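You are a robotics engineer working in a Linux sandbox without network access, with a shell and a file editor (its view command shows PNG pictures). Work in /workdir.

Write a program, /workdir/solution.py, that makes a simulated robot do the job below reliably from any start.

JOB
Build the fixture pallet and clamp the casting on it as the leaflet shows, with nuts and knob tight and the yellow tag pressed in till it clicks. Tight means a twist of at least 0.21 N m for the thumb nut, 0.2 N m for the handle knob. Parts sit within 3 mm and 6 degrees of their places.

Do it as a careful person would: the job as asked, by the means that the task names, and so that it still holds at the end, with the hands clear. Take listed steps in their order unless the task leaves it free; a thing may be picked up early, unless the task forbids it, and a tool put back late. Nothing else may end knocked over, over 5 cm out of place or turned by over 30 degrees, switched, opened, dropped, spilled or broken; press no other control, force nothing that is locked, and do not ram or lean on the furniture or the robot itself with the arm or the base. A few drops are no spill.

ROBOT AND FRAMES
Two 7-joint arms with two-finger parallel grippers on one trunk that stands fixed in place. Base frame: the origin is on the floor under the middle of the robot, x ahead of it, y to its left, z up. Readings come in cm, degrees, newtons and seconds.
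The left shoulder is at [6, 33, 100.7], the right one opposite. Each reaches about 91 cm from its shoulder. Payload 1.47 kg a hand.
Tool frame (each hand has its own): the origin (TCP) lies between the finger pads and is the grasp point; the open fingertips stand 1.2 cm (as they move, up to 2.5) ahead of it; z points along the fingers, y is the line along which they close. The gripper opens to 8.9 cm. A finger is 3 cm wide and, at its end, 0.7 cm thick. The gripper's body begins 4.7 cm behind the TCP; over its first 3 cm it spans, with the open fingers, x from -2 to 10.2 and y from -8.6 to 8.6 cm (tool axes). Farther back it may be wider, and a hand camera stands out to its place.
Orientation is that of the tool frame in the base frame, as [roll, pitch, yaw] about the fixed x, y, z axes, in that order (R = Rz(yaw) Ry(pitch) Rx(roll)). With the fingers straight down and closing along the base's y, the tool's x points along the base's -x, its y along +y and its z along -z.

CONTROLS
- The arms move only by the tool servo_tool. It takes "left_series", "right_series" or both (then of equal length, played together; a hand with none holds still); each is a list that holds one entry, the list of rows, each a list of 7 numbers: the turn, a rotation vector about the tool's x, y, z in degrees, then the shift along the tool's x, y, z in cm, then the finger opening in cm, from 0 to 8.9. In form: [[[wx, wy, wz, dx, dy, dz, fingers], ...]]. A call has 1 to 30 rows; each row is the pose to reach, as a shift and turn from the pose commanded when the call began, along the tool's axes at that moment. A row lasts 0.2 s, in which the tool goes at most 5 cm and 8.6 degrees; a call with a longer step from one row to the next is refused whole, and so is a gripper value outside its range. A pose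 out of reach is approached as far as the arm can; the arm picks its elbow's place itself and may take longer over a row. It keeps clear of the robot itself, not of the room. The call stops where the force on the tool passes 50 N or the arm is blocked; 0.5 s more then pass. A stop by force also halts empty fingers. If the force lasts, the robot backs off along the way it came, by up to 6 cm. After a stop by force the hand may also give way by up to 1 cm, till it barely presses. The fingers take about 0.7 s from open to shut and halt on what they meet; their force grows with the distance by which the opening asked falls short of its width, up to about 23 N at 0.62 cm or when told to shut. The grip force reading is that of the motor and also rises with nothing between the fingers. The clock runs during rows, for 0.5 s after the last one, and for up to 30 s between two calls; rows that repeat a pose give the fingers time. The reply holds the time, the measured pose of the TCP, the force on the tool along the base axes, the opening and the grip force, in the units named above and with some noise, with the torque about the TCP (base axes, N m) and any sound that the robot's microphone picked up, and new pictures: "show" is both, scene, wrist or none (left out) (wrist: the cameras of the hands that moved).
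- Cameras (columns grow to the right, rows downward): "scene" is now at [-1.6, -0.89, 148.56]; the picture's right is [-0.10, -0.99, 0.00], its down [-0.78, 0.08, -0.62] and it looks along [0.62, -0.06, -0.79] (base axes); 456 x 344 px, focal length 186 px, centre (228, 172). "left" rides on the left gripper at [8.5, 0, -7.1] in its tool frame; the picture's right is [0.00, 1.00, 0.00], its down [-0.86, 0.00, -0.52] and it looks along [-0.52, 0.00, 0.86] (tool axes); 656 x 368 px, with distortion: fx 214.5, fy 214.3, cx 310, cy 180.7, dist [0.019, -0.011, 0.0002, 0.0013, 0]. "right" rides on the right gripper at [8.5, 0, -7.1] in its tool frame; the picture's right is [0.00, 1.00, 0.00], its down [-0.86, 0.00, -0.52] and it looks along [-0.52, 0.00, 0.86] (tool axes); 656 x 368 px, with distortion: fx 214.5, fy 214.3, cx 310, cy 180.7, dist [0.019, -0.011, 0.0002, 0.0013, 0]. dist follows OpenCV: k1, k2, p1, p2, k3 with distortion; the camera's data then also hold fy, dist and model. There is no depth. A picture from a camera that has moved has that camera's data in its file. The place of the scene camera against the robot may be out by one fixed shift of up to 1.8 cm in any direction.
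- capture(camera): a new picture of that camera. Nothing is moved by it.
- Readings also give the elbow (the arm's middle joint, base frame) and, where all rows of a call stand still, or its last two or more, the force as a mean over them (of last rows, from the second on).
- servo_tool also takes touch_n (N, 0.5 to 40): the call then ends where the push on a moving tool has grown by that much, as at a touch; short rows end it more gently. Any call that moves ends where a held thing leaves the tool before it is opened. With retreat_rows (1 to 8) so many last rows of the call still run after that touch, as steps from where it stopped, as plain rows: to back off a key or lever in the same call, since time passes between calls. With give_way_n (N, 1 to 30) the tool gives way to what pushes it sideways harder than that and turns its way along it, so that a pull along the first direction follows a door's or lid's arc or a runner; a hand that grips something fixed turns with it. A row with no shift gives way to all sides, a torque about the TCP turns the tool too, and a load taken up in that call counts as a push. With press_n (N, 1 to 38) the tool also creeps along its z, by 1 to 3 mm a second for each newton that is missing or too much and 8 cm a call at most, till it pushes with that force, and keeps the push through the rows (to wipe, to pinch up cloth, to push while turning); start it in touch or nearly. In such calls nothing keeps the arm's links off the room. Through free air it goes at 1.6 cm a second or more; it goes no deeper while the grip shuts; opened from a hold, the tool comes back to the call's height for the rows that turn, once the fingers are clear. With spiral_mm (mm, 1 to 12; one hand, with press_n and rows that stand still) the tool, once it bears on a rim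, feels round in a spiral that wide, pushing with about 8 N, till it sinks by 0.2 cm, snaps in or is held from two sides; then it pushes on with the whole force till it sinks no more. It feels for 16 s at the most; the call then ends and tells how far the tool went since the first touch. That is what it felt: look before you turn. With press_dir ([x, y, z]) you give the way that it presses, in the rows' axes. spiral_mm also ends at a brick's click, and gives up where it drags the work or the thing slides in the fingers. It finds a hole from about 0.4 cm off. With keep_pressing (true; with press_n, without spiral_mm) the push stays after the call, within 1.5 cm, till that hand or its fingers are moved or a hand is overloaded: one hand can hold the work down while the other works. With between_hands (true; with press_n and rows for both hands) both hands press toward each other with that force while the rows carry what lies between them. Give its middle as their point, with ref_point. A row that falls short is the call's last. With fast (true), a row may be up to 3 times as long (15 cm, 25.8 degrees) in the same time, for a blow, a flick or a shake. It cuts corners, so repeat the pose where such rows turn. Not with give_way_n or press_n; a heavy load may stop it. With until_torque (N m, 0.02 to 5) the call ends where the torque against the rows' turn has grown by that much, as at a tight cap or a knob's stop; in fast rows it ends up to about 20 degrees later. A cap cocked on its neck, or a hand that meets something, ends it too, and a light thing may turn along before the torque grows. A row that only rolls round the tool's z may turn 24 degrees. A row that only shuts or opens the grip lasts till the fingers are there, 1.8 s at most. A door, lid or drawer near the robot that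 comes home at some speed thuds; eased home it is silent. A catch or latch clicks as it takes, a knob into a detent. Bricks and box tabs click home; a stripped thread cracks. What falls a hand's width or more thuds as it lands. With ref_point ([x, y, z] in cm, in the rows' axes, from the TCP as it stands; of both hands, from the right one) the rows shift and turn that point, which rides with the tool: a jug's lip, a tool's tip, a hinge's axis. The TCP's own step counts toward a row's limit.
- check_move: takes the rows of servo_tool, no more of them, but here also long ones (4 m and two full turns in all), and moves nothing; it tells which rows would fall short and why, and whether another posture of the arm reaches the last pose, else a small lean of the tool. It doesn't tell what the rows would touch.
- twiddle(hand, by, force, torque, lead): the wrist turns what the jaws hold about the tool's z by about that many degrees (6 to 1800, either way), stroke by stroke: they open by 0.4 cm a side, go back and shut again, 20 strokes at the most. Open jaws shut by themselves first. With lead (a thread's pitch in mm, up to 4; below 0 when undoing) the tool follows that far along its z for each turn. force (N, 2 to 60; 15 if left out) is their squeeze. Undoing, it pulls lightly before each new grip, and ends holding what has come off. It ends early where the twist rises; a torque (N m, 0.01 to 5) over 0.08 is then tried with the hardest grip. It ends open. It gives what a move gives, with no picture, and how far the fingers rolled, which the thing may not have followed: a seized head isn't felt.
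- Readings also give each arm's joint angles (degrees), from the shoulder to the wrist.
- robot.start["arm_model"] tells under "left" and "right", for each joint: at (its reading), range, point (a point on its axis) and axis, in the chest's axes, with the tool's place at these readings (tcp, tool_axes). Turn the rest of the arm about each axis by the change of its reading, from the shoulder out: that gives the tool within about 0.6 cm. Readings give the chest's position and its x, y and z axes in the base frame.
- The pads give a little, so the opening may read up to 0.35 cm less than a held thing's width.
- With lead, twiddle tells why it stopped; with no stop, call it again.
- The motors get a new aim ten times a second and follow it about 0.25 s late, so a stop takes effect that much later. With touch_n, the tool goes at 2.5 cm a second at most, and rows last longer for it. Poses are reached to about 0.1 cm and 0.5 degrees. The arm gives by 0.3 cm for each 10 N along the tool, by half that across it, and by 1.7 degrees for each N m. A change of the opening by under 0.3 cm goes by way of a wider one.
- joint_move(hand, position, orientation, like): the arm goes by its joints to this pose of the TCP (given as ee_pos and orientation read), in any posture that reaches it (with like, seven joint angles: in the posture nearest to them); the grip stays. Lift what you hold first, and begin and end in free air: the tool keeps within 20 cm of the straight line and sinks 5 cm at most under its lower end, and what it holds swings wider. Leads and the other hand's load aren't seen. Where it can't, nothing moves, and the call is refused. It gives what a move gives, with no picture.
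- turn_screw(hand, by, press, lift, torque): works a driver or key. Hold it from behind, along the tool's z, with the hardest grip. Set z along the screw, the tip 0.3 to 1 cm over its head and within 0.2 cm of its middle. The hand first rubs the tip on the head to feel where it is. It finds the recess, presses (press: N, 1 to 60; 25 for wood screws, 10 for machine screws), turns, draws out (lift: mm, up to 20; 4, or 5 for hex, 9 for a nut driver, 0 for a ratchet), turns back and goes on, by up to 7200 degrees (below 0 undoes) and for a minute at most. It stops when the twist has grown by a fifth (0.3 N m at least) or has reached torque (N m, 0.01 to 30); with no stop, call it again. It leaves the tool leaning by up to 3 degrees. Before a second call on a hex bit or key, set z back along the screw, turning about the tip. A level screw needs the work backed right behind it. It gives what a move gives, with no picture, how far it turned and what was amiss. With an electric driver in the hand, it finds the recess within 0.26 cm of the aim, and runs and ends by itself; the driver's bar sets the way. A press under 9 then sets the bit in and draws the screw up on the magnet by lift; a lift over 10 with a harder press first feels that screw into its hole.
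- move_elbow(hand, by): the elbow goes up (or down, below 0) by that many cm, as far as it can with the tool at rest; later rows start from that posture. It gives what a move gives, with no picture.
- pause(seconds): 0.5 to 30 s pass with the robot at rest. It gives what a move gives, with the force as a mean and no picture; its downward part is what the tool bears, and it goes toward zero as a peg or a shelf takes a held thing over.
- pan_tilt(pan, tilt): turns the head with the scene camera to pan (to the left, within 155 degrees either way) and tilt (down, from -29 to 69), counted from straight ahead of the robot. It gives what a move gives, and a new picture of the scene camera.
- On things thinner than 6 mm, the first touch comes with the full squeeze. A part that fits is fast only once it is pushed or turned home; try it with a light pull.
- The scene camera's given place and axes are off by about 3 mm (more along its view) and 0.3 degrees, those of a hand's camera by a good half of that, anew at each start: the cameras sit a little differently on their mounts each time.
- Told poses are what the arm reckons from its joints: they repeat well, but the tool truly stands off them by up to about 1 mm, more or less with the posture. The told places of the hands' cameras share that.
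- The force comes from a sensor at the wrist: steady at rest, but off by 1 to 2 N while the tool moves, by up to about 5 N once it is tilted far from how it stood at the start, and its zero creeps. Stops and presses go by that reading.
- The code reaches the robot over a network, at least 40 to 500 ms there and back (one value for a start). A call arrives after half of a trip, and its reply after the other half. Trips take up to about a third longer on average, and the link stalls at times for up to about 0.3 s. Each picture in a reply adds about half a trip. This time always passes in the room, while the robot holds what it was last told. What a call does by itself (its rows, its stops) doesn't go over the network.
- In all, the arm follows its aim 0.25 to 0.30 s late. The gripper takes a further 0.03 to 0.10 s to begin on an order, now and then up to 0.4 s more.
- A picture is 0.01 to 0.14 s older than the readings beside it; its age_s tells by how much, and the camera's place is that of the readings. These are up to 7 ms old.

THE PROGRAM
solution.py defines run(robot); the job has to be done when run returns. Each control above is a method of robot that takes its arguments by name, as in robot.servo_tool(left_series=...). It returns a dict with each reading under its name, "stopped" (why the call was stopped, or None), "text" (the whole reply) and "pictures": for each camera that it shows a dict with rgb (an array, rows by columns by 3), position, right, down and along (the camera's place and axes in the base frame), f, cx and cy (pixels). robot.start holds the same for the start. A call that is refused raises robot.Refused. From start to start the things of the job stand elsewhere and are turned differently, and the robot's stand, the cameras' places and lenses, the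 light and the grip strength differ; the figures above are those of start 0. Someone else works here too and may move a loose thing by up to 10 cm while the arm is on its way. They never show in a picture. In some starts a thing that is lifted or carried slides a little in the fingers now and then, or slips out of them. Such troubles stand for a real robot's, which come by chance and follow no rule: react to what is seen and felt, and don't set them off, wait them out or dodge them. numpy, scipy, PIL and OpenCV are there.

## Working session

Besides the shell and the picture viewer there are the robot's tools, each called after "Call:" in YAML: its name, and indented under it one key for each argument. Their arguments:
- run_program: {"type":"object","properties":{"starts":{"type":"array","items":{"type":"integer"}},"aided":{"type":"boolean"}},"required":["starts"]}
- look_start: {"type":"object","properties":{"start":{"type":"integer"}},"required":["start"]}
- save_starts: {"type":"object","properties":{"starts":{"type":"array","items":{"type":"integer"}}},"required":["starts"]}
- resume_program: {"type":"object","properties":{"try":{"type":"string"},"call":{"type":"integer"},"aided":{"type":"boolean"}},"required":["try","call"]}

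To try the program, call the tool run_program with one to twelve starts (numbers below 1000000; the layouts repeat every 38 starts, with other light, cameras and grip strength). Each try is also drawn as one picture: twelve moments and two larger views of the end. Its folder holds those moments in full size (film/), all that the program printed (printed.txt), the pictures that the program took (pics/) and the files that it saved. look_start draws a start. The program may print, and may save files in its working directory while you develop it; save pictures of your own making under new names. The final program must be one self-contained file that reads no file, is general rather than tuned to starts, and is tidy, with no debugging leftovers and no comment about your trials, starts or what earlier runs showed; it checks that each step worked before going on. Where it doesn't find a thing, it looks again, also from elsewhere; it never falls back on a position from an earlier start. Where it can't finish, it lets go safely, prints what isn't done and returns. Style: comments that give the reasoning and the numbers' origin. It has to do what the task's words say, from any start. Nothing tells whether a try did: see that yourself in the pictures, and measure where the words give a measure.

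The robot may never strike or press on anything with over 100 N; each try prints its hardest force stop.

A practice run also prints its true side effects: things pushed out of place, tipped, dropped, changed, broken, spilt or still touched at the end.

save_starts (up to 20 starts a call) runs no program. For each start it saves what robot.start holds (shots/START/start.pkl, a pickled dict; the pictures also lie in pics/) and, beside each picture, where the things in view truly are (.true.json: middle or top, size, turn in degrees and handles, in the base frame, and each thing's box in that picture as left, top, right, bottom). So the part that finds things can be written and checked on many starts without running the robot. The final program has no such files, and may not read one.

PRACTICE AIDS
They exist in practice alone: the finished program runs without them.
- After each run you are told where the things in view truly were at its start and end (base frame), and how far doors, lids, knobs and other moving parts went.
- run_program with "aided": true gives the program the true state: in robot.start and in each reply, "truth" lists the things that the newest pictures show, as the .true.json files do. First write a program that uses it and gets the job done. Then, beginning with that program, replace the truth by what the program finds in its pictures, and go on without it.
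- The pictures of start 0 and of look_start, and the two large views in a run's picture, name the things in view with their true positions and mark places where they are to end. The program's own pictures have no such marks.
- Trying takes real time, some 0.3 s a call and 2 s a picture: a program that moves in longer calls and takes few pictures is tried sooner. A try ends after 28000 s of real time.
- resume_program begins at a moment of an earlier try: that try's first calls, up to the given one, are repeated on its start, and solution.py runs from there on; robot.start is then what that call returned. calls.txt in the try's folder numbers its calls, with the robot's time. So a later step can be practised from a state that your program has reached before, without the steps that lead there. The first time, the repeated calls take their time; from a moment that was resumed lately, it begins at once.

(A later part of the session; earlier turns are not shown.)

Call:
run_program:
  starts: [4,8,12,23]

```text
start 4: the program ran to its end; ended at 349 s after 197 calls; force stops 0; side effects: none; picture: runs/013_start4/film.png
truly, at the start (base frame, cm): rest post middle [41.4, 9.0, 77.3], turned -45.0 degrees; rest post middle [57.8, -37.4, 77.3], turned 15.0 degrees; rest post middle [66.9, -1.2, 77.3], turned -127.0 degrees; rest post middle [63.5, -29.0, 77.8], turned -90.0 degrees; centre pillar middle [50.1, -36.2, 76.3], turned 149.0 degrees; locating spigot middle [48.0, 30.0, 75.5], turned -31.0 degrees; datum ball middle [81.8, -19.8, 76.7], turned 10.0 degrees; handle block middle [58.3, 50.8, 75.1], turned 7.0 degrees; casting middle [67.9, 33.7, 75.7], turned -93.0 degrees; clamp sleeve middle [71.0, -22.0, 80.1], turned -90.0 degrees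; clamp finger middle [50.9, -5.1, 76.1], turned 38.0 degrees; clamp washer middle [47.5, -22.0, 76.6], turned -90.0 degrees; clamp sleeve middle [71.0, -29.0, 80.1], turned -90.0 degrees; clamp finger middle [55.8, -28.1, 76.1], turned -1.0 degrees; clamp washer middle [47.5, -29.0, 76.6], turned -90.0 degrees; thumb nut middle [75.6, -22.9, 75.3], turned 71.0 degrees
truly, at the end (base frame, cm): rest post middle [70.4, 7.0, 79.4], turned -119.0 degrees; rest post middle [55.6, 15.0, 79.4], turned -151.0 degrees; rest post middle [70.4, 15.0, 79.4], turned -97.0 degrees; rest post middle [55.6, 7.0, 79.4], turned 120.0 degrees; centre pillar middle [50.1, -36.2, 76.3], turned 149.0 degrees; locating spigot middle [48.0, 30.0, 75.5], turned -31.0 degrees; handle block middle [58.3, 50.8, 75.1], turned 7.0 degrees; casting middle [67.9, 33.7, 75.7], turned -93.0 degrees; clamp sleeve middle [71.0, -22.0, 80.1], turned -90.0 degrees; clamp finger middle [50.9, -5.1, 76.1], turned 38.0 degrees; clamp washer middle [47.5, -22.0, 76.6], turned -90.0 degrees; clamp sleeve middle [71.0, -29.0, 80.1], turned -90.0 degrees; clamp finger middle [55.8, -28.1, 76.1], turned -1.0 degrees; clamp washer middle [47.5, -29.0, 76.6], turned -90.0 degrees; thumb nut middle [75.6, -22.9, 75.3], turned 71.0 degrees; thumb nut middle [63.8, -24.0, 76.4], turned -154.0 degrees
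rest post: the right hand was stopped on its way
tag: the tag does not go in
tag: there is no way to grip the tag
tag: there is no way to grip the tag
tag: there is no way to grip the tag
ion.py", line 1875, in note
    raise SystemError('too many mishaps')
SystemError: too many mishaps

sim 349 real 498 cpu 29 calls 197

start 8: the program ran to its end; ended at 1853 s after 820 calls; force stops 0; side effects: none; picture: runs/013_start8/film.png
truly, at the start (base frame, cm): rest post middle [36.9, -4.5, 77.3], turned 102.0 degrees; rest post middle [76.5, -5.3, 77.3], turned -58.0 degrees; rest post middle [58.3, -46.6, 75.1], turned 177.0 degrees; rest post middle [71.7, -12.9, 77.3], turned 49.0 degrees; centre pillar middle [52.9, -10.8, 75.8], turned 4.0 degrees; locating spigot middle [47.1, 19.1, 75.5], turned 6.0 degrees; datum ball middle [74.7, -40.7, 76.7], turned -67.0 degrees; handle block middle [47.3, 35.3, 75.1], turned -119.0 degrees; casting middle [64.9, 31.0, 75.7], turned -86.0 degrees; clamp sleeve middle [66.0, -32.0, 80.1], turned -90.0 degrees; clamp finger middle [46.0, -12.4, 74.5], turned -177.0 degrees; clamp washer middle [42.5, -32.0, 76.6], turned -90.0 degrees; clamp sleeve middle [66.0, -39.0, 80.1], turned -90.0 degrees; clamp finger middle [50.2, -44.9, 74.5], turned 50.0 degrees; clamp washer middle [42.5, -39.0, 76.6], turned -90.0 degrees; thumb nut middle [71.7, -28.8, 74.8], turned 21.0 degrees
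truly, at the end (base frame, cm): rest post middle [50.6, 5.0, 79.4], turned -103.0 degrees; rest post middle [50.6, -3.0, 79.4], turned 34.0 degrees; locating spigot middle [58.0, 1.0, 83.2], turned -144.0 degrees; datum ball middle [68.6, -5.6, 78.8], turned -53.0 degrees; handle block middle [42.8, 1.0, 77.9], turned 90.0 degrees; casting middle [58.0, 0.9, 84.4], turned -91.0 degrees; clamp sleeve middle [67.5, 8.5, 81.7], turned -29.0 degrees; clamp finger middle [38.1, -6.6, 74.5], turned 46.0 degrees; clamp washer middle [67.5, 8.6, 87.3], turned -15.0 degrees; clamp sleeve middle [48.5, -6.6, 81.7], turned 77.0 degrees; clamp finger middle [66.7, 7.7, 86.6], turned -135.0 degrees; clamp washer middle [48.5, -6.6, 86.4], turned -43.0 degrees; thumb nut middle [48.4, -6.6, 88.4], turned 139.0 degrees; thumb nut middle [58.0, 1.0, 85.5], turned -171.0 degrees; thumb nut middle [67.6, 8.6, 88.4], turned 37.0 degrees; handle knob middle [42.8, 1.0, 80.5], turned -46.0 degrees
rest post: the rest post does not go in
handle knob: the handle knob does not go in
thumb nut: the thumb nut does not take the thread
sim 1853 real 3525 cpu 59 calls 820

start 12: the program ran to its end; ended at 1968 s after 931 calls; force stops 0; side effects: none; picture: runs/013_start12/film.png
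truly, at the start (base frame, cm): rest post middle [35.5, 13.6, 77.3], turned -124.0 degrees; rest post middle [46.7, -42.4, 77.3], turned -47.0 degrees; rest post middle [60.9, -45.3, 77.3], turned -16.0 degrees; rest post middle [74.9, -40.6, 77.3], turned 92.0 degrees; centre pillar middle [56.7, -40.1, 76.3], turned -17.0 degrees; locating spigot middle [45.4, 22.9, 75.5], turned -155.0 degrees; datum ball middle [73.2, -29.7, 76.7], turned 24.0 degrees; handle block middle [41.5, 35.2, 75.1], turned 154.0 degrees; casting middle [66.6, 45.5, 75.7], turned 111.0 degrees; clamp sleeve middle [66.0, -27.0, 80.1], turned -90.0 degrees; clamp finger middle [52.5, -11.8, 76.1], turned -113.0 degrees; clamp washer middle [42.5, -27.0, 76.6], turned -90.0 degrees; clamp sleeve middle [66.0, -34.0, 80.1], turned -90.0 degrees; clamp finger middle [37.3, -7.8, 74.5], turned 118.0 degrees; clamp washer middle [42.5, -34.0, 76.6], turned -90.0 degrees; thumb nut middle [62.3, -8.4, 75.4], turned -20.0 degrees
truly, at the end (base frame, cm): rest post middle [65.4, 10.0, 79.4], turned 70.0 degrees; rest post middle [50.6, 10.0, 79.4], turned -77.0 degrees; rest post middle [50.6, 2.0, 79.4], turned -136.0 degrees; locating spigot middle [58.0, 6.0, 83.2], turned 54.0 degrees; datum ball middle [68.6, -0.6, 78.8], turned -63.0 degrees; handle block middle [42.8, 6.0, 77.9], turned 90.0 degrees; casting middle [58.1, 6.0, 84.4], turned 90.0 degrees; clamp sleeve middle [67.5, 13.6, 81.7], turned 14.0 degrees; clamp finger middle [49.4, -0.8, 86.6], turned 38.0 degrees; clamp washer middle [67.6, 13.5, 87.3], turned -89.0 degrees; clamp sleeve middle [48.5, -1.5, 81.7], turned -59.0 degrees; clamp finger middle [66.7, 12.9, 86.6], turned -142.0 degrees; clamp washer middle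 [48.5, -1.6, 87.3], turned -61.0 degrees; thumb nut middle [48.5, -1.6, 88.4], turned -128.0 degrees; thumb nut middle [58.0, 6.0, 85.5], turned 127.0 degrees; thumb nut middle [67.6, 13.6, 88.4], turned 54.0 degrees
rest post: the rest post does not go in
thumb nut: the thumb nut does not come to lie well
thumb nut: the thumb nut does not come to lie well
thumb nut: the thumb nut does not come to lie well
sim 1968 real 3367 cpu 98 calls 931

start 23: the program ran to its end; ended at 1037 s after 484 calls; force stops 0; side effects: none; picture: runs/013_start23/film.png
truly, at the start (base frame, cm): rest post middle [70.3, -15.9, 77.3], turned 3.0 degrees; rest post middle [43.4, -44.2, 77.3], turned 103.0 degrees; rest post middle [76.6, -23.6, 75.1], turned -72.0 degrees; rest post middle [67.8, -26.2, 75.1], turned 84.0 degrees; centre pillar middle [63.8, -39.6, 76.3], turned -167.0 degrees; locating spigot middle [38.4, 28.1, 75.5], turned -91.0 degrees; datum ball middle [68.8, -2.6, 76.7], turned 120.0 degrees; handle block middle [36.2, 42.3, 75.1], turned 94.0 degrees; casting middle [59.2, 44.4, 75.7], turned -17.0 degrees; clamp sleeve middle [61.0, -27.0, 80.1], turned -90.0 degrees; clamp finger middle [36.5, -8.4, 75.4], turned -95.0 degrees; clamp washer middle [37.5, -27.0, 76.6], turned -90.0 degrees; clamp sleeve middle [61.0, -34.0, 80.1], turned -90.0 degrees; clamp finger middle [67.2, -18.2, 74.5], turned -103.0 degrees; clamp washer middle [37.5, -34.0, 76.6], turned -90.0 degrees; thumb nut middle [40.4, -20.7, 76.4], turned 27.0 degrees
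truly, at the end (base frame, cm): rest post middle [60.4, 2.0, 79.4], turned -58.0 degrees; rest post middle [60.4, 10.0, 79.4], turned 27.0 degrees; rest post middle [45.6, 2.0, 79.4], turned 79.0 degrees; rest post middle [45.6, 10.0, 79.4], turned -9.0 degrees; centre pillar middle [53.0, 6.0, 79.5], turned 133.0 degrees; locating spigot middle [53.0, 6.0, 83.2], turned 105.0 degrees; handle block middle [37.8, 6.0, 77.9], turned -90.0 degrees; casting middle [59.2, 44.3, 75.7], turned -17.0 degrees; clamp sleeve middle [43.5, -1.6, 81.7], turned 45.0 degrees; clamp finger middle [36.5, -8.4, 75.4], turned -95.0 degrees; clamp washer middle [37.5, -27.0, 76.6], turned -90.0 degrees; clamp sleeve middle [62.5, 13.6, 81.7], turned -75.0 degrees; clamp finger middle [67.2, -18.2, 74.5], turned -103.0 degrees; clamp washer middle [37.5, -34.0, 76.6], turned -90.0 degrees; thumb nut middle [53.0, 6.0, 85.5], turned -142.0 degrees; thumb nut middle [30.8, -21.7, 74.8], turned 95.0 degrees
rest post: the right arm does not get there
locating spigot: the locating spigot does not go in
locating spigot: the left arm does not get there
casting: the fingers did not close well on the casting
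casting: the fingers did not close well on the casting
ion.py", line 1875, in note
    raise SystemError('too many mishaps')
SystemError: too many mishaps

sim 1036 real 1679 cpu 56 calls 484
```

```bash
cd /workdir; grep -v "^    <" runs/013_start12/notes.txt | grep -v "stroke\|bush" | sed 's/ cpu[0-9]*//; s/z\[0. 0. 1.\] //; s/final //' | cut -c1-175 | sed -n 1,215p
```

```text
[11 37s] survey [58.03  6.04 77.2 ] -0.01 {'left': array([0.02, 0.01, 0.04]), 'right': array([-0.02, -0.01, -0.07])} 17 rack (array([ 54.01, -23.46,  74.8 ]), np.float64(-0.03
[11 37s] === step 0 rest post real 73
[11 37s] plan <rest post [35.54 13.63 77.3 ] yaw 0 m0.80> left cost 0.7 True lean 15->15 w 2.1 hold [0.21 0.   2.47] goal [65.43 10.04 79.4 ]
[13 63s]   snap0 rest post look 0.78 was 0.80 [ 0.03 -0.03  0.  ]
[13 63s] plan <rest post [35.57 13.6  77.3 ] yaw 0 m0.80> left cost 0.4 True lean 15->15 w 2.1 hold [0.21 0.   2.47] goal [65.43 10.04 79.4 ]
[16 69s] gripped 2.08 [-0.03  0.02  0.  ]
[16 69s]   snap1 rest post hold 0.44 [ 0.11 -0.   -0.  ] 0.38 0.44 [ 0.11 -0.   -0.  ] 0.0 0.58 [-0.12 -0.    0.07] 1.7
[19 79s]   snap2 rest post hold 0.22 [0. 0. 0.] 0.22 0.26 [ 0.   -0.    0.06] 0.0 0.33 [-0.43 -0.    0.35] -2.7
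[21 83s]   insert peck [0. 0.] left 0.03 of 1.10 [ 0.03 -0.04] [-1.1  0.6  1.7]
[24 87s]   snap3 rest post seated 0.59 [-0.22 -0.08  0.24] 0.0
[24 87s] fitted rest post 0.03 0.24
[24 87s] === step 1 rest post real 116
[24 87s] plan <rest post [ 46.69 -42.39  77.3 ] yaw 0 m0.79> right cost 0.6 True lean 15->15 w 2.1 hold [0.21 0.   0.97] goal [65.43  2.04 79.4 ]
[26 98s]   snap4 rest post look 0.74 was 0.79 [-0.02 -0.01  0.  ]
[26 98s] plan <rest post [ 46.67 -42.39  77.3 ] yaw 0 m0.79> right cost 0.4 True lean 15->15 w 2.1 hold [0.21 0.   0.97] goal [65.43  2.04 79.4 ]
[30 106s] gripped 2.08 [ 0.   -0.02  0.08]
[30 106s]   snap5 rest post hold 0.64 [-0.13 -0.    0.1 ] 0.23 0.25 [-0.04  0.   -0.  ] 0.0 0.64 [-0.13 -0.    0.1 ] 0.9
[32 113s]   snap6 rest post hold 0.30 [0. 0. 0.] 0.3 0.34 [0.   0.   0.03] 0.0 0.4 [ 0.13  0.   -0.03] 0.7
[35 118s]   insert peck [0. 0.] left 1.20 of 1.10 [0.14 0.03] [-0.2 -0.1  0.1]
[38 122s]   insert peck [-0.04 -0.07] left 1.01 of 1.10 [ 0.01 -0.16] [-0.5 -0.8 -0.8]
[41 126s]   insert peck [ 0.04 -0.07] left 0.99 of 1.10 [-0.01 -0.15] [-0.6 -1.2 -1.3]
[44 130s]   insert peck [ 0.08 -0.  ] left 1.11 of 1.10 [ 0.08 -0.1 ] [-0.4 -0.8 -1.1]
[47 134s]   insert peck [0.04 0.07] left 1.19 of 1.10 [0.09 0.04] [ 0.2 -0.2 -0.2]
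[50 139s]   insert peck [-0.04  0.07] left 1.18 of 1.10 [0.02 0.04] [ 0.2 -0.1  0.2]
[54 144s]   insert peck [-0.08  0.  ] left 0.12 of 1.10 [-0.04 -0.22] [-0.4  0.3 -0.6]
[57 149s]   snap7 rest post seated 0.67 [-0.06 -0.02  0.04] 0.0
[57 149s] fitted rest post 0.12 0.04
[57 149s] === step 2 rest post real 181
[57 149s] plan <rest post [ 60.94 -45.29  77.3 ] yaw 0 m0.77> right cost 0.3 True lean 0->0 w 2.1 hold [-0.   0.   1.9] goal [50.63 10.04 79.4 ]
[58 154s]   snap8 rest post look 0.38 was 0.77 [-0.08 -0.06  0.  ]
[59 158s] second look <rest post [ 60.88 -45.36  77.3 ] yaw 0 m0.46>
[59 158s]   snap9 rest post second 0.46
[59 158s]   snap10 rest post second 0.46
[59 158s] plan <rest post [ 60.88 -45.36  77.3 ] yaw 0 m0.46> right cost 0.0 True lean 0->0 w 2.1 hold [-0.   0.   2.2] goal [50.63 10.04 79.4 ]
[63 166s] gripped 2.08 [-0.04  0.03  0.09]
[63 166s]   snap11 rest post hold 0.61 [-0.15  0.    0.15] 0.42 0.43 [ 0.02  0.   -0.  ] 0.0 0.61 [-0.15  0.    0.15] -1.5
[65 173s]   snap12 rest post hold 0.31 [0.  0.  0.1] 0.15 0.31 [0.  0.  0.1] 0.0 0.34 [-0.03 -0.    0.18] -0.9
[68 178s]   insert peck [0. 0.] left 0.26 of 1.10 [ 0.02 -0.06] [0.2 0.  0.2]
[72 184s]   snap13 rest post seated 0.41 [-0.01 -0.14  0.17] 0.0
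[72 184s] fitted rest post 0.25 0.17
[72 184s] === step 3 rest post real 214
[72 184s] plan <rest post [ 74.85 -40.5   77.3 ] yaw 0 m0.59> right cost 0.9 True lean 15->15 w 2.1 hold [0.39 0.   2.17] goal [50.63  2.04 79.4 ]
[73 190s]   snap14 rest post look 0.42 was 0.59 [0.02 0.03 0.  ]
[73 190s] plan <rest post [ 74.87 -40.47  77.3 ] yaw 0 m0.59> right cost 0.6 True lean 15->15 w 2.1 hold [0.39 0.   2.17] goal [50.63  2.04 79.4 ]
[76 196s] gripped 2.08 [-0.04  0.06  0.06]
[76 196s]   snap15 rest post hold 0.56 [-0.44  0.    0.43] 0.37 0.41 [-0.09  0.    0.  ] 0.0 0.56 [-0.44  0.    0.43] 1.8
[78 204s]   snap16 rest post hold 0.33 [ 0.    0.   -0.07] 0.15 0.33 [ 0.    0.   -0.07] 0.0 0.41 [ 0.24  0.   -0.22] -2.2
[80 207s]   insert peck [0. 0.] left 1.48 of 1.10 [0.05 0.04] [ 1.1  0.3 -0.5]
[83 211s]   insert peck [ 0.02 -0.08] left 1.47 of 1.10 [ 0.13 -0.08] [0.6 0.  0. ]
[86 215s]   insert peck [ 0.08 -0.02] left 1.48 of 1.10 [ 0.15 -0.04] [ 0.8  0.4 -0.2]
[89 219s]   insert peck [0.06 0.06] left 1.49 of 1.10 [0.16 0.07] [ 1.   0.2 -0.3]
[92 223s]   insert peck [-0.02  0.08] left 1.48 of 1.10 [0.07 0.03] [ 0.9  0.3 -0.3]
[95 227s]   insert peck [-0.08  0.02] left 1.47 of 1.10 [0.02 0.04] [ 0.7  0.2 -0.4]
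[98 231s]   insert peck [-0.06 -0.06] left 1.46 of 1.10 [ 0.06 -0.05] [ 0.6  0.1 -0.5]
[101 235s]   insert peck [ 0.04 -0.15] left 1.48 of 1.10 [ 0.14 -0.15] [0.4 0.1 0.3]
[104 239s]   insert peck [ 0.11 -0.11] left 1.46 of 1.10 [ 0.15 -0.13] [ 0.7 -0.1 -0.4]
[107 243s]   insert peck [ 0.15 -0.04] left 1.47 of 1.10 [ 0.23 -0.09] [ 1.1  0.2 -0.3]
[110 247s]   insert peck [0.15 0.04] left 1.47 of 1.10 [0.27 0.05] [0.6 0.2 0.2]
[113 251s]   insert peck [0.11 0.11] left 1.47 of 1.10 [0.18 0.11] [ 0.8 -0.1 -0.2]
[116 255s]   insert peck [0.04 0.15] left 1.50 of 1.10 [0.14 0.19] [ 1.1  0.2 -0.1]
[119 259s]   insert peck [-0.04  0.15] left 1.47 of 1.10 [0.07 0.21] [ 1.2  0.1 -0.5]
[122 263s]   insert peck [-0.11  0.11] left 1.45 of 1.10 [0.01 0.07] [ 0.9 -0.1 -0.3]
[125 267s]   insert peck [-0.15  0.04] left 1.45 of 1.10 [-0.01  0.01] [ 0.9 -0.1 -0.4]
[128 271s]   insert peck [-0.15 -0.04] left 1.50 of 1.10 [-0.03 -0.03] [ 1.2  0.4 -0.6]
[131 275s]   insert peck [-0.11 -0.11] left 1.46 of 1.10 [ 0.01 -0.14] [ 0.6  0.3 -0.2]
[134 279s]   insert peck [-0.04 -0.15] left 1.45 of 1.10 [ 0.08 -0.18] [ 1.2  0.1 -0.4]
[137 283s]   insert peck [ 0.06 -0.23] left 1.25 of 1.10 [ 0.19 -0.4 ] [ 0.4 -0.3 -0.5]
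[140 287s]   insert peck [ 0.14 -0.2 ] left 1.30 of 1.10 [ 0.21 -0.36] [ 0.5 -1.5 -1.7]
[143 291s]   insert peck [ 0.2  -0.14] left 1.45 of 1.10 [ 0.26 -0.2 ] [ 0.6  0.6 -0.4]
[146 295s]   insert peck [ 0.23 -0.06] left 1.48 of 1.10 [ 0.33 -0.09] [0.8 0.5 0.1]
[149 299s]   insert peck [0.24 0.02] left 1.48 of 1.10 [0.34 0.  ] [1.  0.4 0. ]
[152 303s]   insert peck [0.22 0.1 ] left 1.49 of 1.10 [0.3 0. ] [0.6 0.3 0.2]
[155 307s]   insert peck [0.17 0.17] left 1.48 of 1.10 [0.26 0.12] [1.  0.4 0.1]
[158 311s]   insert peck [0.1  0.22] left 1.49 of 1.10 [0.2  0.15] [0.9 0.4 0.2]
[161 315s]   insert peck [0.02 0.24] left 1.47 of 1.10 [0.1  0.22] [ 0.9  0.4 -0.2]
[164 319s]   insert peck [-0.06  0.23] left 1.48 of 1.10 [0.01 0.23] [0.9 0.2 0.2]
[167 323s]   insert peck [-0.14  0.2 ] left 1.50 of 1.10 [-0.04  0.18] [ 1.2  0.3 -0.1]
[170 327s]   insert peck [-0.2   0.14] left 1.47 of 1.10 [-0.11  0.17] [ 0.9  0.7 -0.3]
[173 332s]   insert peck [-0.23  0.06] left 1.46 of 1.10 [-0.12  0.02] [ 1.   0.3 -0.1]
[176 335s]   insert peck [-0.24 -0.02] left 1.46 of 1.10 [-0.14 -0.01] [ 1.   0.5 -0.1]
[179 339s]   insert peck [-0.22 -0.1 ] left 1.45 of 1.10 [-0.13 -0.1 ] [0.5 0.  0. ]
[182 344s]   insert peck [-0.17 -0.17] left 1.45 of 1.10 [-0.08 -0.17] [ 0.7  0.2 -0.2]
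[185 348s]   insert peck [-0.1  -0.22] left 1.46 of 1.10 [ 0.01 -0.22] [0.5 0.8 0. ]
[188 352s]   insert peck [-0.02 -0.24] left 1.34 of 1.10 [ 0.07 -0.29] [ 1.1 -1.1  0.5]
[188 352s] MISHAP the rest post does not go in
[192 359s]   snap17 rest post hold 0.44 [0.   0.   0.07] 0.3 0.44 [0.   0.   0.07] 0.0 0.53 [ 0.3  -0.   -0.16] -2.3
[199 369s] plan <rest post [ 43.43 -15.57  78.9 ] z[-0. -0.  1.] yaw 104 m0.59> right cost 0.4 True lean 0->0 w 2.1 hold [-0.6  0.   2.2] goal [50.63  2.04 79.4 ]
[200 372s]   snap18 rest post look 0.43 was 0.59 [-0.15  0.4   0.  ]
[200 372s] plan <rest post [ 43.29 -15.16  78.9 ] z[-0. -0.  1.] yaw 104 m0.59> right cost 0.3 True lean 0->0 w 2.1 hold [-0.6  0.   2.2] goal [50.63  2.04 79.4 ]
[204 379s] gripped 2.08 [ 0.05  0.02 -0.02]
[204 379s]   snap19 rest post hold 0.31 [0. 0. 0.] 0.31 0.33 [ 0.03 -0.   -0.  ] 0.0 0.41 [-0.96 -0.    1.16] -7.4
[206 388s]   snap20 rest post hold 0.65 [ 0.05 -0.   -0.03] 0.4 0.49 [-0.    0.    0.05] 0.0 0.65 [ 0.05 -0.   -0.03] 1.5
[208 391s]   insert peck [0. 0.] left -0.00 of 1.10 [-0.01  0.03] [-0.2  1.1  0.1]
[211 396s]   snap21 rest post seated 0.50 [0.09 0.07 0.1 ] 0.0
[211 396s] fitted rest post -0.00 0.10
[211 396s] === step 4 tag real 477
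[211 396s] plan <tag [ 41.46 -45.33  74.85] yaw 0 m0.74> right cost 1.7 True lean 0->0 w 2.4 hold [-0.    0.    2.49] goal [47.63 12.25 77.45]
[212 400s]   snap22 tag look 0.74 was 0.74 [ 0.05 -0.06  0.  ]
[212 400s] plan <tag [ 41.52 -45.38  74.85] yaw 0 m0.74> right cost 1.5 True lean 0->0 w 2.4 hold [-0.    0.    2.49] goal [47.63 12.25 77.45]
[215 405s] gripped 2.4 [ 0.01  0.01 -0.07]
[215 405s]   snap23 tag hold 0.31 [0. 0. 0.] 0.31 0.32 [-0.02 -0.   -0.  ] 0.0 0.38 [ 0.    0.   -0.04] 2.9
[217 413s]   snap24 tag hold 0.78 [ 0.37  0.   -0.27] 0.47 0.58 [ 0.   -0.    0.07] 0.0 0.78 [ 0.37  0.   -0.27] -4.4
[219 416s]   insert peck [0. 0.] left 0.27 of 0.60 [0.   0.06] [-1.2 -0.7  4.3]
[221 419s]   insert peck [ 0.06 -0.06] left 0.30 of 0.60 [0.01 0.02] [-0.1  0.8  1.3]
[224 423s]   insert peck [0.08 0.02] left 0.30 of 0.60 [0.12 0.15] [0.3 0.9 0.1]
[227 428s]   insert peck [0.02 0.08] left 0.30 of 0.60 [0.05 0.2 ] [0.3 0.6 0.3]
[230 432s]   insert peck [-0.06  0.06] left 0.24 of 0.60 [-0.09  0.16] [-0.2  0.9  0.2]
[233 436s]   insert peck [-0.08 -0.02] left 0.28 of 0.60 [-0.05  0.06] [0.4 0.9 0.2]
[236 440s]   insert peck [-0.02 -0.08] left 0.29 of 0.60 [0. 0.] [0.2 0.9 0.3]
[239 444s]   insert peck [ 0.11 -0.11] left 0.33 of 0.60 [ 0.13 -0.08] [0.4 0.6 0.2]
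[242 449s]   insert peck [ 0.15 -0.04] left 0.33 of 0.60 [0.19 0.  ] [0.2 0.8 0.1]
[245 453s]   insert peck [0.15 0.04] left 0.32 of 0.60 [0.17 0.12] [-0.1  0.8  0.2]
[248 457s]   insert peck [0.11 0.11] left 0.31 of 0.60 [0.14 0.12] [0.1 0.8 0.2]
[251 462s]   insert peck [0.04 0.15] left 0.29 of 0.60 [0.04 0.2 ] [-0.1  1.1  0.4]
[253 464s]   insert peck [-0.04  0.15] left 0.27 of 0.60 [-0.01  0.2 ] [-0.4 -0.5  3.3]
[255 466s]   insert peck [-0.11  0.11] left 0.15 of 0.60 [-0.17  0.19] [-1.3  0.8  2.8]
[257 471s]   press 15 [-0.29  0.24 -0.3   0.  ] 
[258 473s]   press 25 [-0.27  0.26 -0.32  0.  ] 
[259 474s]   press 35 [-0.26  0.26 -0.32  0.  ] 
[259 474s] the tag did not click
[262 480s]   snap25 tag seated 0.57 [ 0.02 -0.08  0.35] 0.0
[263 485s]   snap26 tag seated 0.69 [0.01 0.03 0.09] 0.0
[263 485s] fitted tag 0.15 0.09
[263 485s] === step 5 datum ball real 623
[263 485s] plan <datum ball [ 73.22 -29.69  76.7 ] yaw 0 m0.71> right cost 3.3 True lean 15->15 w 1.8 hold [-0.78  0.    1.18] goal [68.63 -0.56 78.8 ]
[264 490s]   snap27 datum ball look 0.54 was 0.71 [0.02 0.02 0.  ]
[264 490s] plan <datum ball [ 73.24 -29.68  76.7 ] yaw 0 m0.71> right cost 3.0 True lean 15->15 w 1.8 hold [-0.78  0.    1.18] goal [68.63 -0.56 78.8 ]
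[267 497s] gripped 1.76 [-0.05  0.01 -0.03]
[267 497s]   snap28 datum ball hold 0.29 [0. 0. 0.] 0.29 0.29 [ 0. -0. -0.] 0.0 0.32 [0.05 0.   0.02] -1.8
[269 504s]   snap29 datum ball hold 0.23 [0.   0.   0.16] 0.17 0.23 [0.   0.   0.16] 0.0 0.33 [ 0.28 -0.   -0.39] 4.1
[271 508s]   insert peck [0. 0.] left 0.17 of 1.10 [ 0.04 -0.07] [ 1.2 -1.7  2. ]
[274 513s]   snap30 datum ball seated 0.58 [-0.11  0.04 -0.2 ] 0.0
[274 513s] fitted datum ball 0.17 -0.20
[274 513s] === step 6 centre pillar real 670
[274 513s] plan <centre pillar [ 56.7  -40.05  76.3 ] yaw 0 m0.95> right cost 1.3 True lean 15->15 w 3.55 hold [0.   0.   2.02] goal [58.03  6.04 79.5 ]
[275 517s]   snap31 centre pillar look 0.93 was 0.95 [-0.02 -0.    0.  ]
[275 517s] plan <centre pillar [ 56.68 -40.05  76.3 ] yaw 0 m0.95> right cost 1.0 True lean 15->15 w 3.55 hold [0.   0.   2.02] goal [58.03  6.04 79.5 ]
[279 524s] gripped 3.52 [-0.14  0.   -0.01]
[279 524s]   snap32 centre pillar hold 0.85 [ 0.05 -0.   -0.  ] 0.8 0.85 [ 0.05 -0.   -0.  ] 0.0 0.86 [ 0.06 -0.   -0.01] 0.3
[281 530s]   snap33 centre pillar hold 0.75 [0. 0. 0.] 0.75 0.78 [0.   0.   0.02] 0.0 0.82 [ 0.07 -0.   -0.01] 0.4
[283 537s]   insert peck [0. 0.] left 0.03 of 8.45 [-0.03  0.04] [-0.4  3.7  1.4]
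[286 541s]   snap34 centre pillar seated 0.71 [-0.06 -0.2   0.22] 0.0
[286 541s] fitted centre pillar 0.03 0.22
[286 541s] === step 7 locating spigot real 723
[286 541s] plan <locating spigot [45.43 22.91 75.45] yaw 0 m0.83> left cost 0.7 True lean 0->0 w 3.4 hold [-0.    0.    2.78] goal [58.03  6.04 83.25]
[288 550s]   snap35 locating spigot look 0.88 was 0.83 [-0.02 -0.02  0.  ]
[288 550s] plan <locating spigot [45.4  22.88 75.45] yaw 0 m0.83> left cost 0.6 True lean 0->0 w 3.4 hold [-0.    0.    2.78] goal [58.03  6.04 83.25]
[291 555s] gripped 3.36 [-0.03 -0.    0.02]
[291 555s]   snap36 locating spigot hold 0.38 [ 0.03 -0.   -0.  ] 0.33 0.38 [ 0.03 -0.   -0.  ] 0.0 0.35 [-0.4   0.   -0.11] -10.1
[293 563s]   snap37 locating spigot hold 0.53 [0.   0.   0.23] 0.25 0.53 [0.   0.   0.23] 0.0 0.55 [0.08 0.   0.1 ] 0.2
[297 570s]   insert peck [0. 0.] left 0.23 of 3.85 [-0.03  0.  ] [ 0.2  0.  -1.9]
[301 575s]   snap38 locating spigot seated 0.79 [-0.04  0.09  0.14] 0.0
[301 575s] fitted locating spigot 0.22 0.14
[301 575s] === step 8 thumb nut real 790
[301 575s] plan <thumb nut [ 72.69 -18.07  74.8 ] yaw 0 m0.76> right cost 1.2 True lean 15->15 w 2.75 hold [-0.58  0.    2.06] goal [58.03  6.04 85.5 ]
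[303 586s]   snap39 thumb nut look 0.74 was 0.76 [ 0.02 -0.03  0.  ]
[303 586s] plan <thumb nut [ 72.71 -18.1   74.8 ] yaw 0 m0.76> right cost 0.9 True lean 15->15 w 2.75 hold [-0.58  0.    2.06] goal [58.03  6.04 85.5 ]
[306 592s] gripped 2.71 [-0.04 -0.02  0.04]
[306 592s]   snap40 thumb nut hold 0.66 [0. 0. 0.] 0.66 0.66 [-0.  0.  0.] 0.0 0.66 [ 0.03  0.   -0.06] -1.0
[308 599s]   snap41 thumb nut hold 0.51 [-0.   -0.   -0.15] 0.42 0.51 [-0.   -0.   -0.15] 0.0 0.55 [-0.02 -0.   -0.01] -2.1
[311 604s]   insert peck [0. 0.] left 0.53 of 0.95 [-0.01 -0.03] [-0.2  1.7 -0.2]
[316 614s]   thread turned 190 push 1.4 then -0.3 pull -5.0 [-0.01 -0.03  0.49  0.  ]
[318 616s] screwing right 300 0.00 0.49
[355 702s]    slow +6 True [ 0.6  1.8 -0.6] [-0.22  0.   -0.26] 
[356 703s]    slow +3 True [ 0.2  1.9 -0.5] [-0.28  0.03 -0.22] 
[359 707s]   snap42 thumb nut seated 0.65 [ 0.04 -0.05  0.06] 0.0
[359 707s] fitted thumb nut 0.53 0.06
[359 707s] === step 9 handle block real 1123
[359 707s] plan <handle block [41.58 35.23 75.1 ] yaw 154 m0.81> left cost 2.0 True lean 15->15 w 4.8 hold [1.   0.   1.88] goal [42.83  6.05 78.  ]
[361 716s]   snap43 handle block look 0.52 was 0.81 [-0.01 -0.    0.  ]
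[361 716s] plan <handle block [41.57 35.22 75.1 ] yaw 153 m0.81> left cost 1.7 True lean 15->15 w 4.8 hold [1.   0.   1.88] goal [42.83  6.05 78.  ]
[364 722s] gripped 4.84 [-0.06 -0.03  0.01]
[364 722s]   snap44 handle block hold 0.45 [ 0.04 -0.   -0.  ] 0.41 0.45 [ 0.04 -0.   -0.  ] 0.0 0.53 [ 0.21 -0.   -0.16] -0.6
[366 728s]   snap45 handle block hold 0.70 [ 0.15  0.   -0.17] 0.44 0.5 [ 0.   -0.   -0.02] 0.0 0.7 [ 0.15  0.   -0.17] -0.4
[369 733s]   insert peck [0. 0.] left 2.59 of 3.05 [0.   0.08] [ 0.3 -0.9 -2.2]
[373 740s]   snap46 handle block seated 0.85 [-0.03  0.05 -0.24] 0.5
[373 740s] fitted handle block -0.10 -0.24
[373 740s] === step 10 handle knob real 1177
[373 740s] plan <handle knob [42.37 44.35 75.55] yaw 0 m0.55> left cost 0.6 True lean 0->0 w 2.7 hold [-0.    0.    2.05] goal [42.83  6.05 80.65]
[374 743s]   snap47 handle knob look 0.46 was 0.55 [-0.04  0.01  0.  ]
[374 743s] plan <handle knob [42.33 44.36 75.55] yaw 0 m0.55> left cost 0.4 True lean 0->0 w 2.7 hold [-0.    0.    2.05] goal [42.83  6.05 80.65]
[378 750s] gripped 2.68 [0.06 0.   0.02]
[378 750s]   snap48 handle knob hold 0.60 [0.11 0.   0.  ] 0.35 0.6 [0.11 0.   0.  ] 0.0 0.67 [ 0.28 -0.   -0.1 ] -3.9
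[380 758s]   snap49 handle knob hold 0.48 [ 0.   -0.   -0.19] 0.28 0.48 [ 0.   -0.   -0.19] 0.0 0.62 [-0.32 -0.    0.3 ] -3.6
[384 764s]   insert peck [0. 0.] left 0.47 of 0.85 [-0.09 -0.1 ] [-2.2  0.8  1.5]
[389 774s]   thread turned 200 push 1.2 then -1.7 pull -6.8 [0.07 0.04 0.38 0.  ]
[391 776s] screwing left 300 0.00 0.37
[425 856s]    slow +15 True [ 0.6 -0.1  0.2] [ 0.06  0.08 -0.22] 
[426 858s]    slow +3 True [ 1.2 -0.1  0.2] [-0.03  0.08 -0.21] 
[429 861s]   snap50 handle knob seated 0.57 [-0.06 -0.02  0.03] 0.0
[429 861s] fitted handle knob 0.47 0.03
[429 861s] === step 11 clamp sleeve real 1417
[429 861s] plan <clamp sleeve [ 66.02 -26.97  80.05] yaw 0 m0.85> right cost 2.8 True lean 30->30 w 1.8 hold [-0.    0.    2.75] goal [67.53 13.59 81.65]
[431 871s]   snap51 clamp sleeve look 0.88 was 0.85 [-0.04 -0.01  0.  ]
[431 871s] plan <clamp sleeve [ 65.97 -26.97  80.05] yaw 0 m0.85> right cost 2.4 True lean 30->30 w 1.8 hold [-0.    0.    2.75] goal [67.53 13.59 81.65]
[435 879s] gripped 1.73 [0.01 0.04 0.06]
[435 879s]   snap52 clamp sleeve hold 0.86 [0. 0. 0.] 0.86 0.87 [0.01 0.   0.  ] 0.0 0.88 [ 0.01 -0.   -0.02] 0.2
[437 886s]   snap53 clamp sleeve hold 0.85 [-0.11 -0.    0.02] 0.26 0.63 [-0.    0.   -0.26] 0.0 0.85 [-0.11 -0.    0.02] 0.2
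[439 893s]   insert peck [0. 0.] left -0.02 of 11.55 [0.05 0.02] [ 2.9  2.2 -0.7]
[442 898s]   snap54 clamp sleeve seated 0.73 [0.05 0.11 0.64] 0.0
[443 903s]   snap55 clamp sleeve seated 0.70 [ 0.02  0.06 -0.01] 0.0
[443 903s] fitted clamp sleeve -0.02 -0.01
[443 903s] === step 12 clamp sleeve real 1461
[443 903s] plan <clamp sleeve [ 66.01 -33.97  80.05] yaw 0 m0.73> right cost 2.3 True lean 30->30 w 1.8 hold [0.   0.   2.45] goal [48.53 -1.5  81.65]
[444 908s]   snap56 clamp sleeve look 0.73 was 0.73 [ 0.1  -0.01  0.  ]
[444 908s] plan <clamp sleeve [ 66.11 -33.98  80.05] yaw 0 m0.73> right cost 1.9 True lean 30->30 w 1.8 hold [0.   0.   2.45] goal [48.53 -1.5  81.65]
[448 915s] gripped 1.8 [ 0.02  0.03 -0.02]
[448 915s]   snap57 clamp sleeve hold 0.37 [-0.25 -0.   -0.02] 0.18 0.2 [-0.09  0.    0.  ] 0.0 0.37 [-0.25 -0.   -0.02] -2.6
[450 922s]   snap58 clamp sleeve hold 0.29 [0. 0. 0.] 0.29 0.32 [0.   0.   0.02] 0.0 0.33 [ 0.01 -0.    0.02] -0.3
[457 932s]   insert peck [0. 0.] left 8.57 of 11.55 [-0.16  0.01] [-2.6  0.2 -2.3]
[461 944s]   snap59 clamp sleeve seated 0.66 [ 0.02  0.04 -0.01] 0.0
[461 944s] fitted clamp sleeve 0.10 -0.01
[461 944s] === step 13 casting real 1519
[461 944s] plan <casting [66.67 45.52 75.7 ] yaw 3 m1.01> left cost 1.2 True lean 0->0 w 1.6 hold [-0.    9.55  1.75] goal [58.03  6.04 84.4 ]
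[463 954s]   snap60 casting look 1.03 was 1.01 [-0.02  0.02  0.  ]
```

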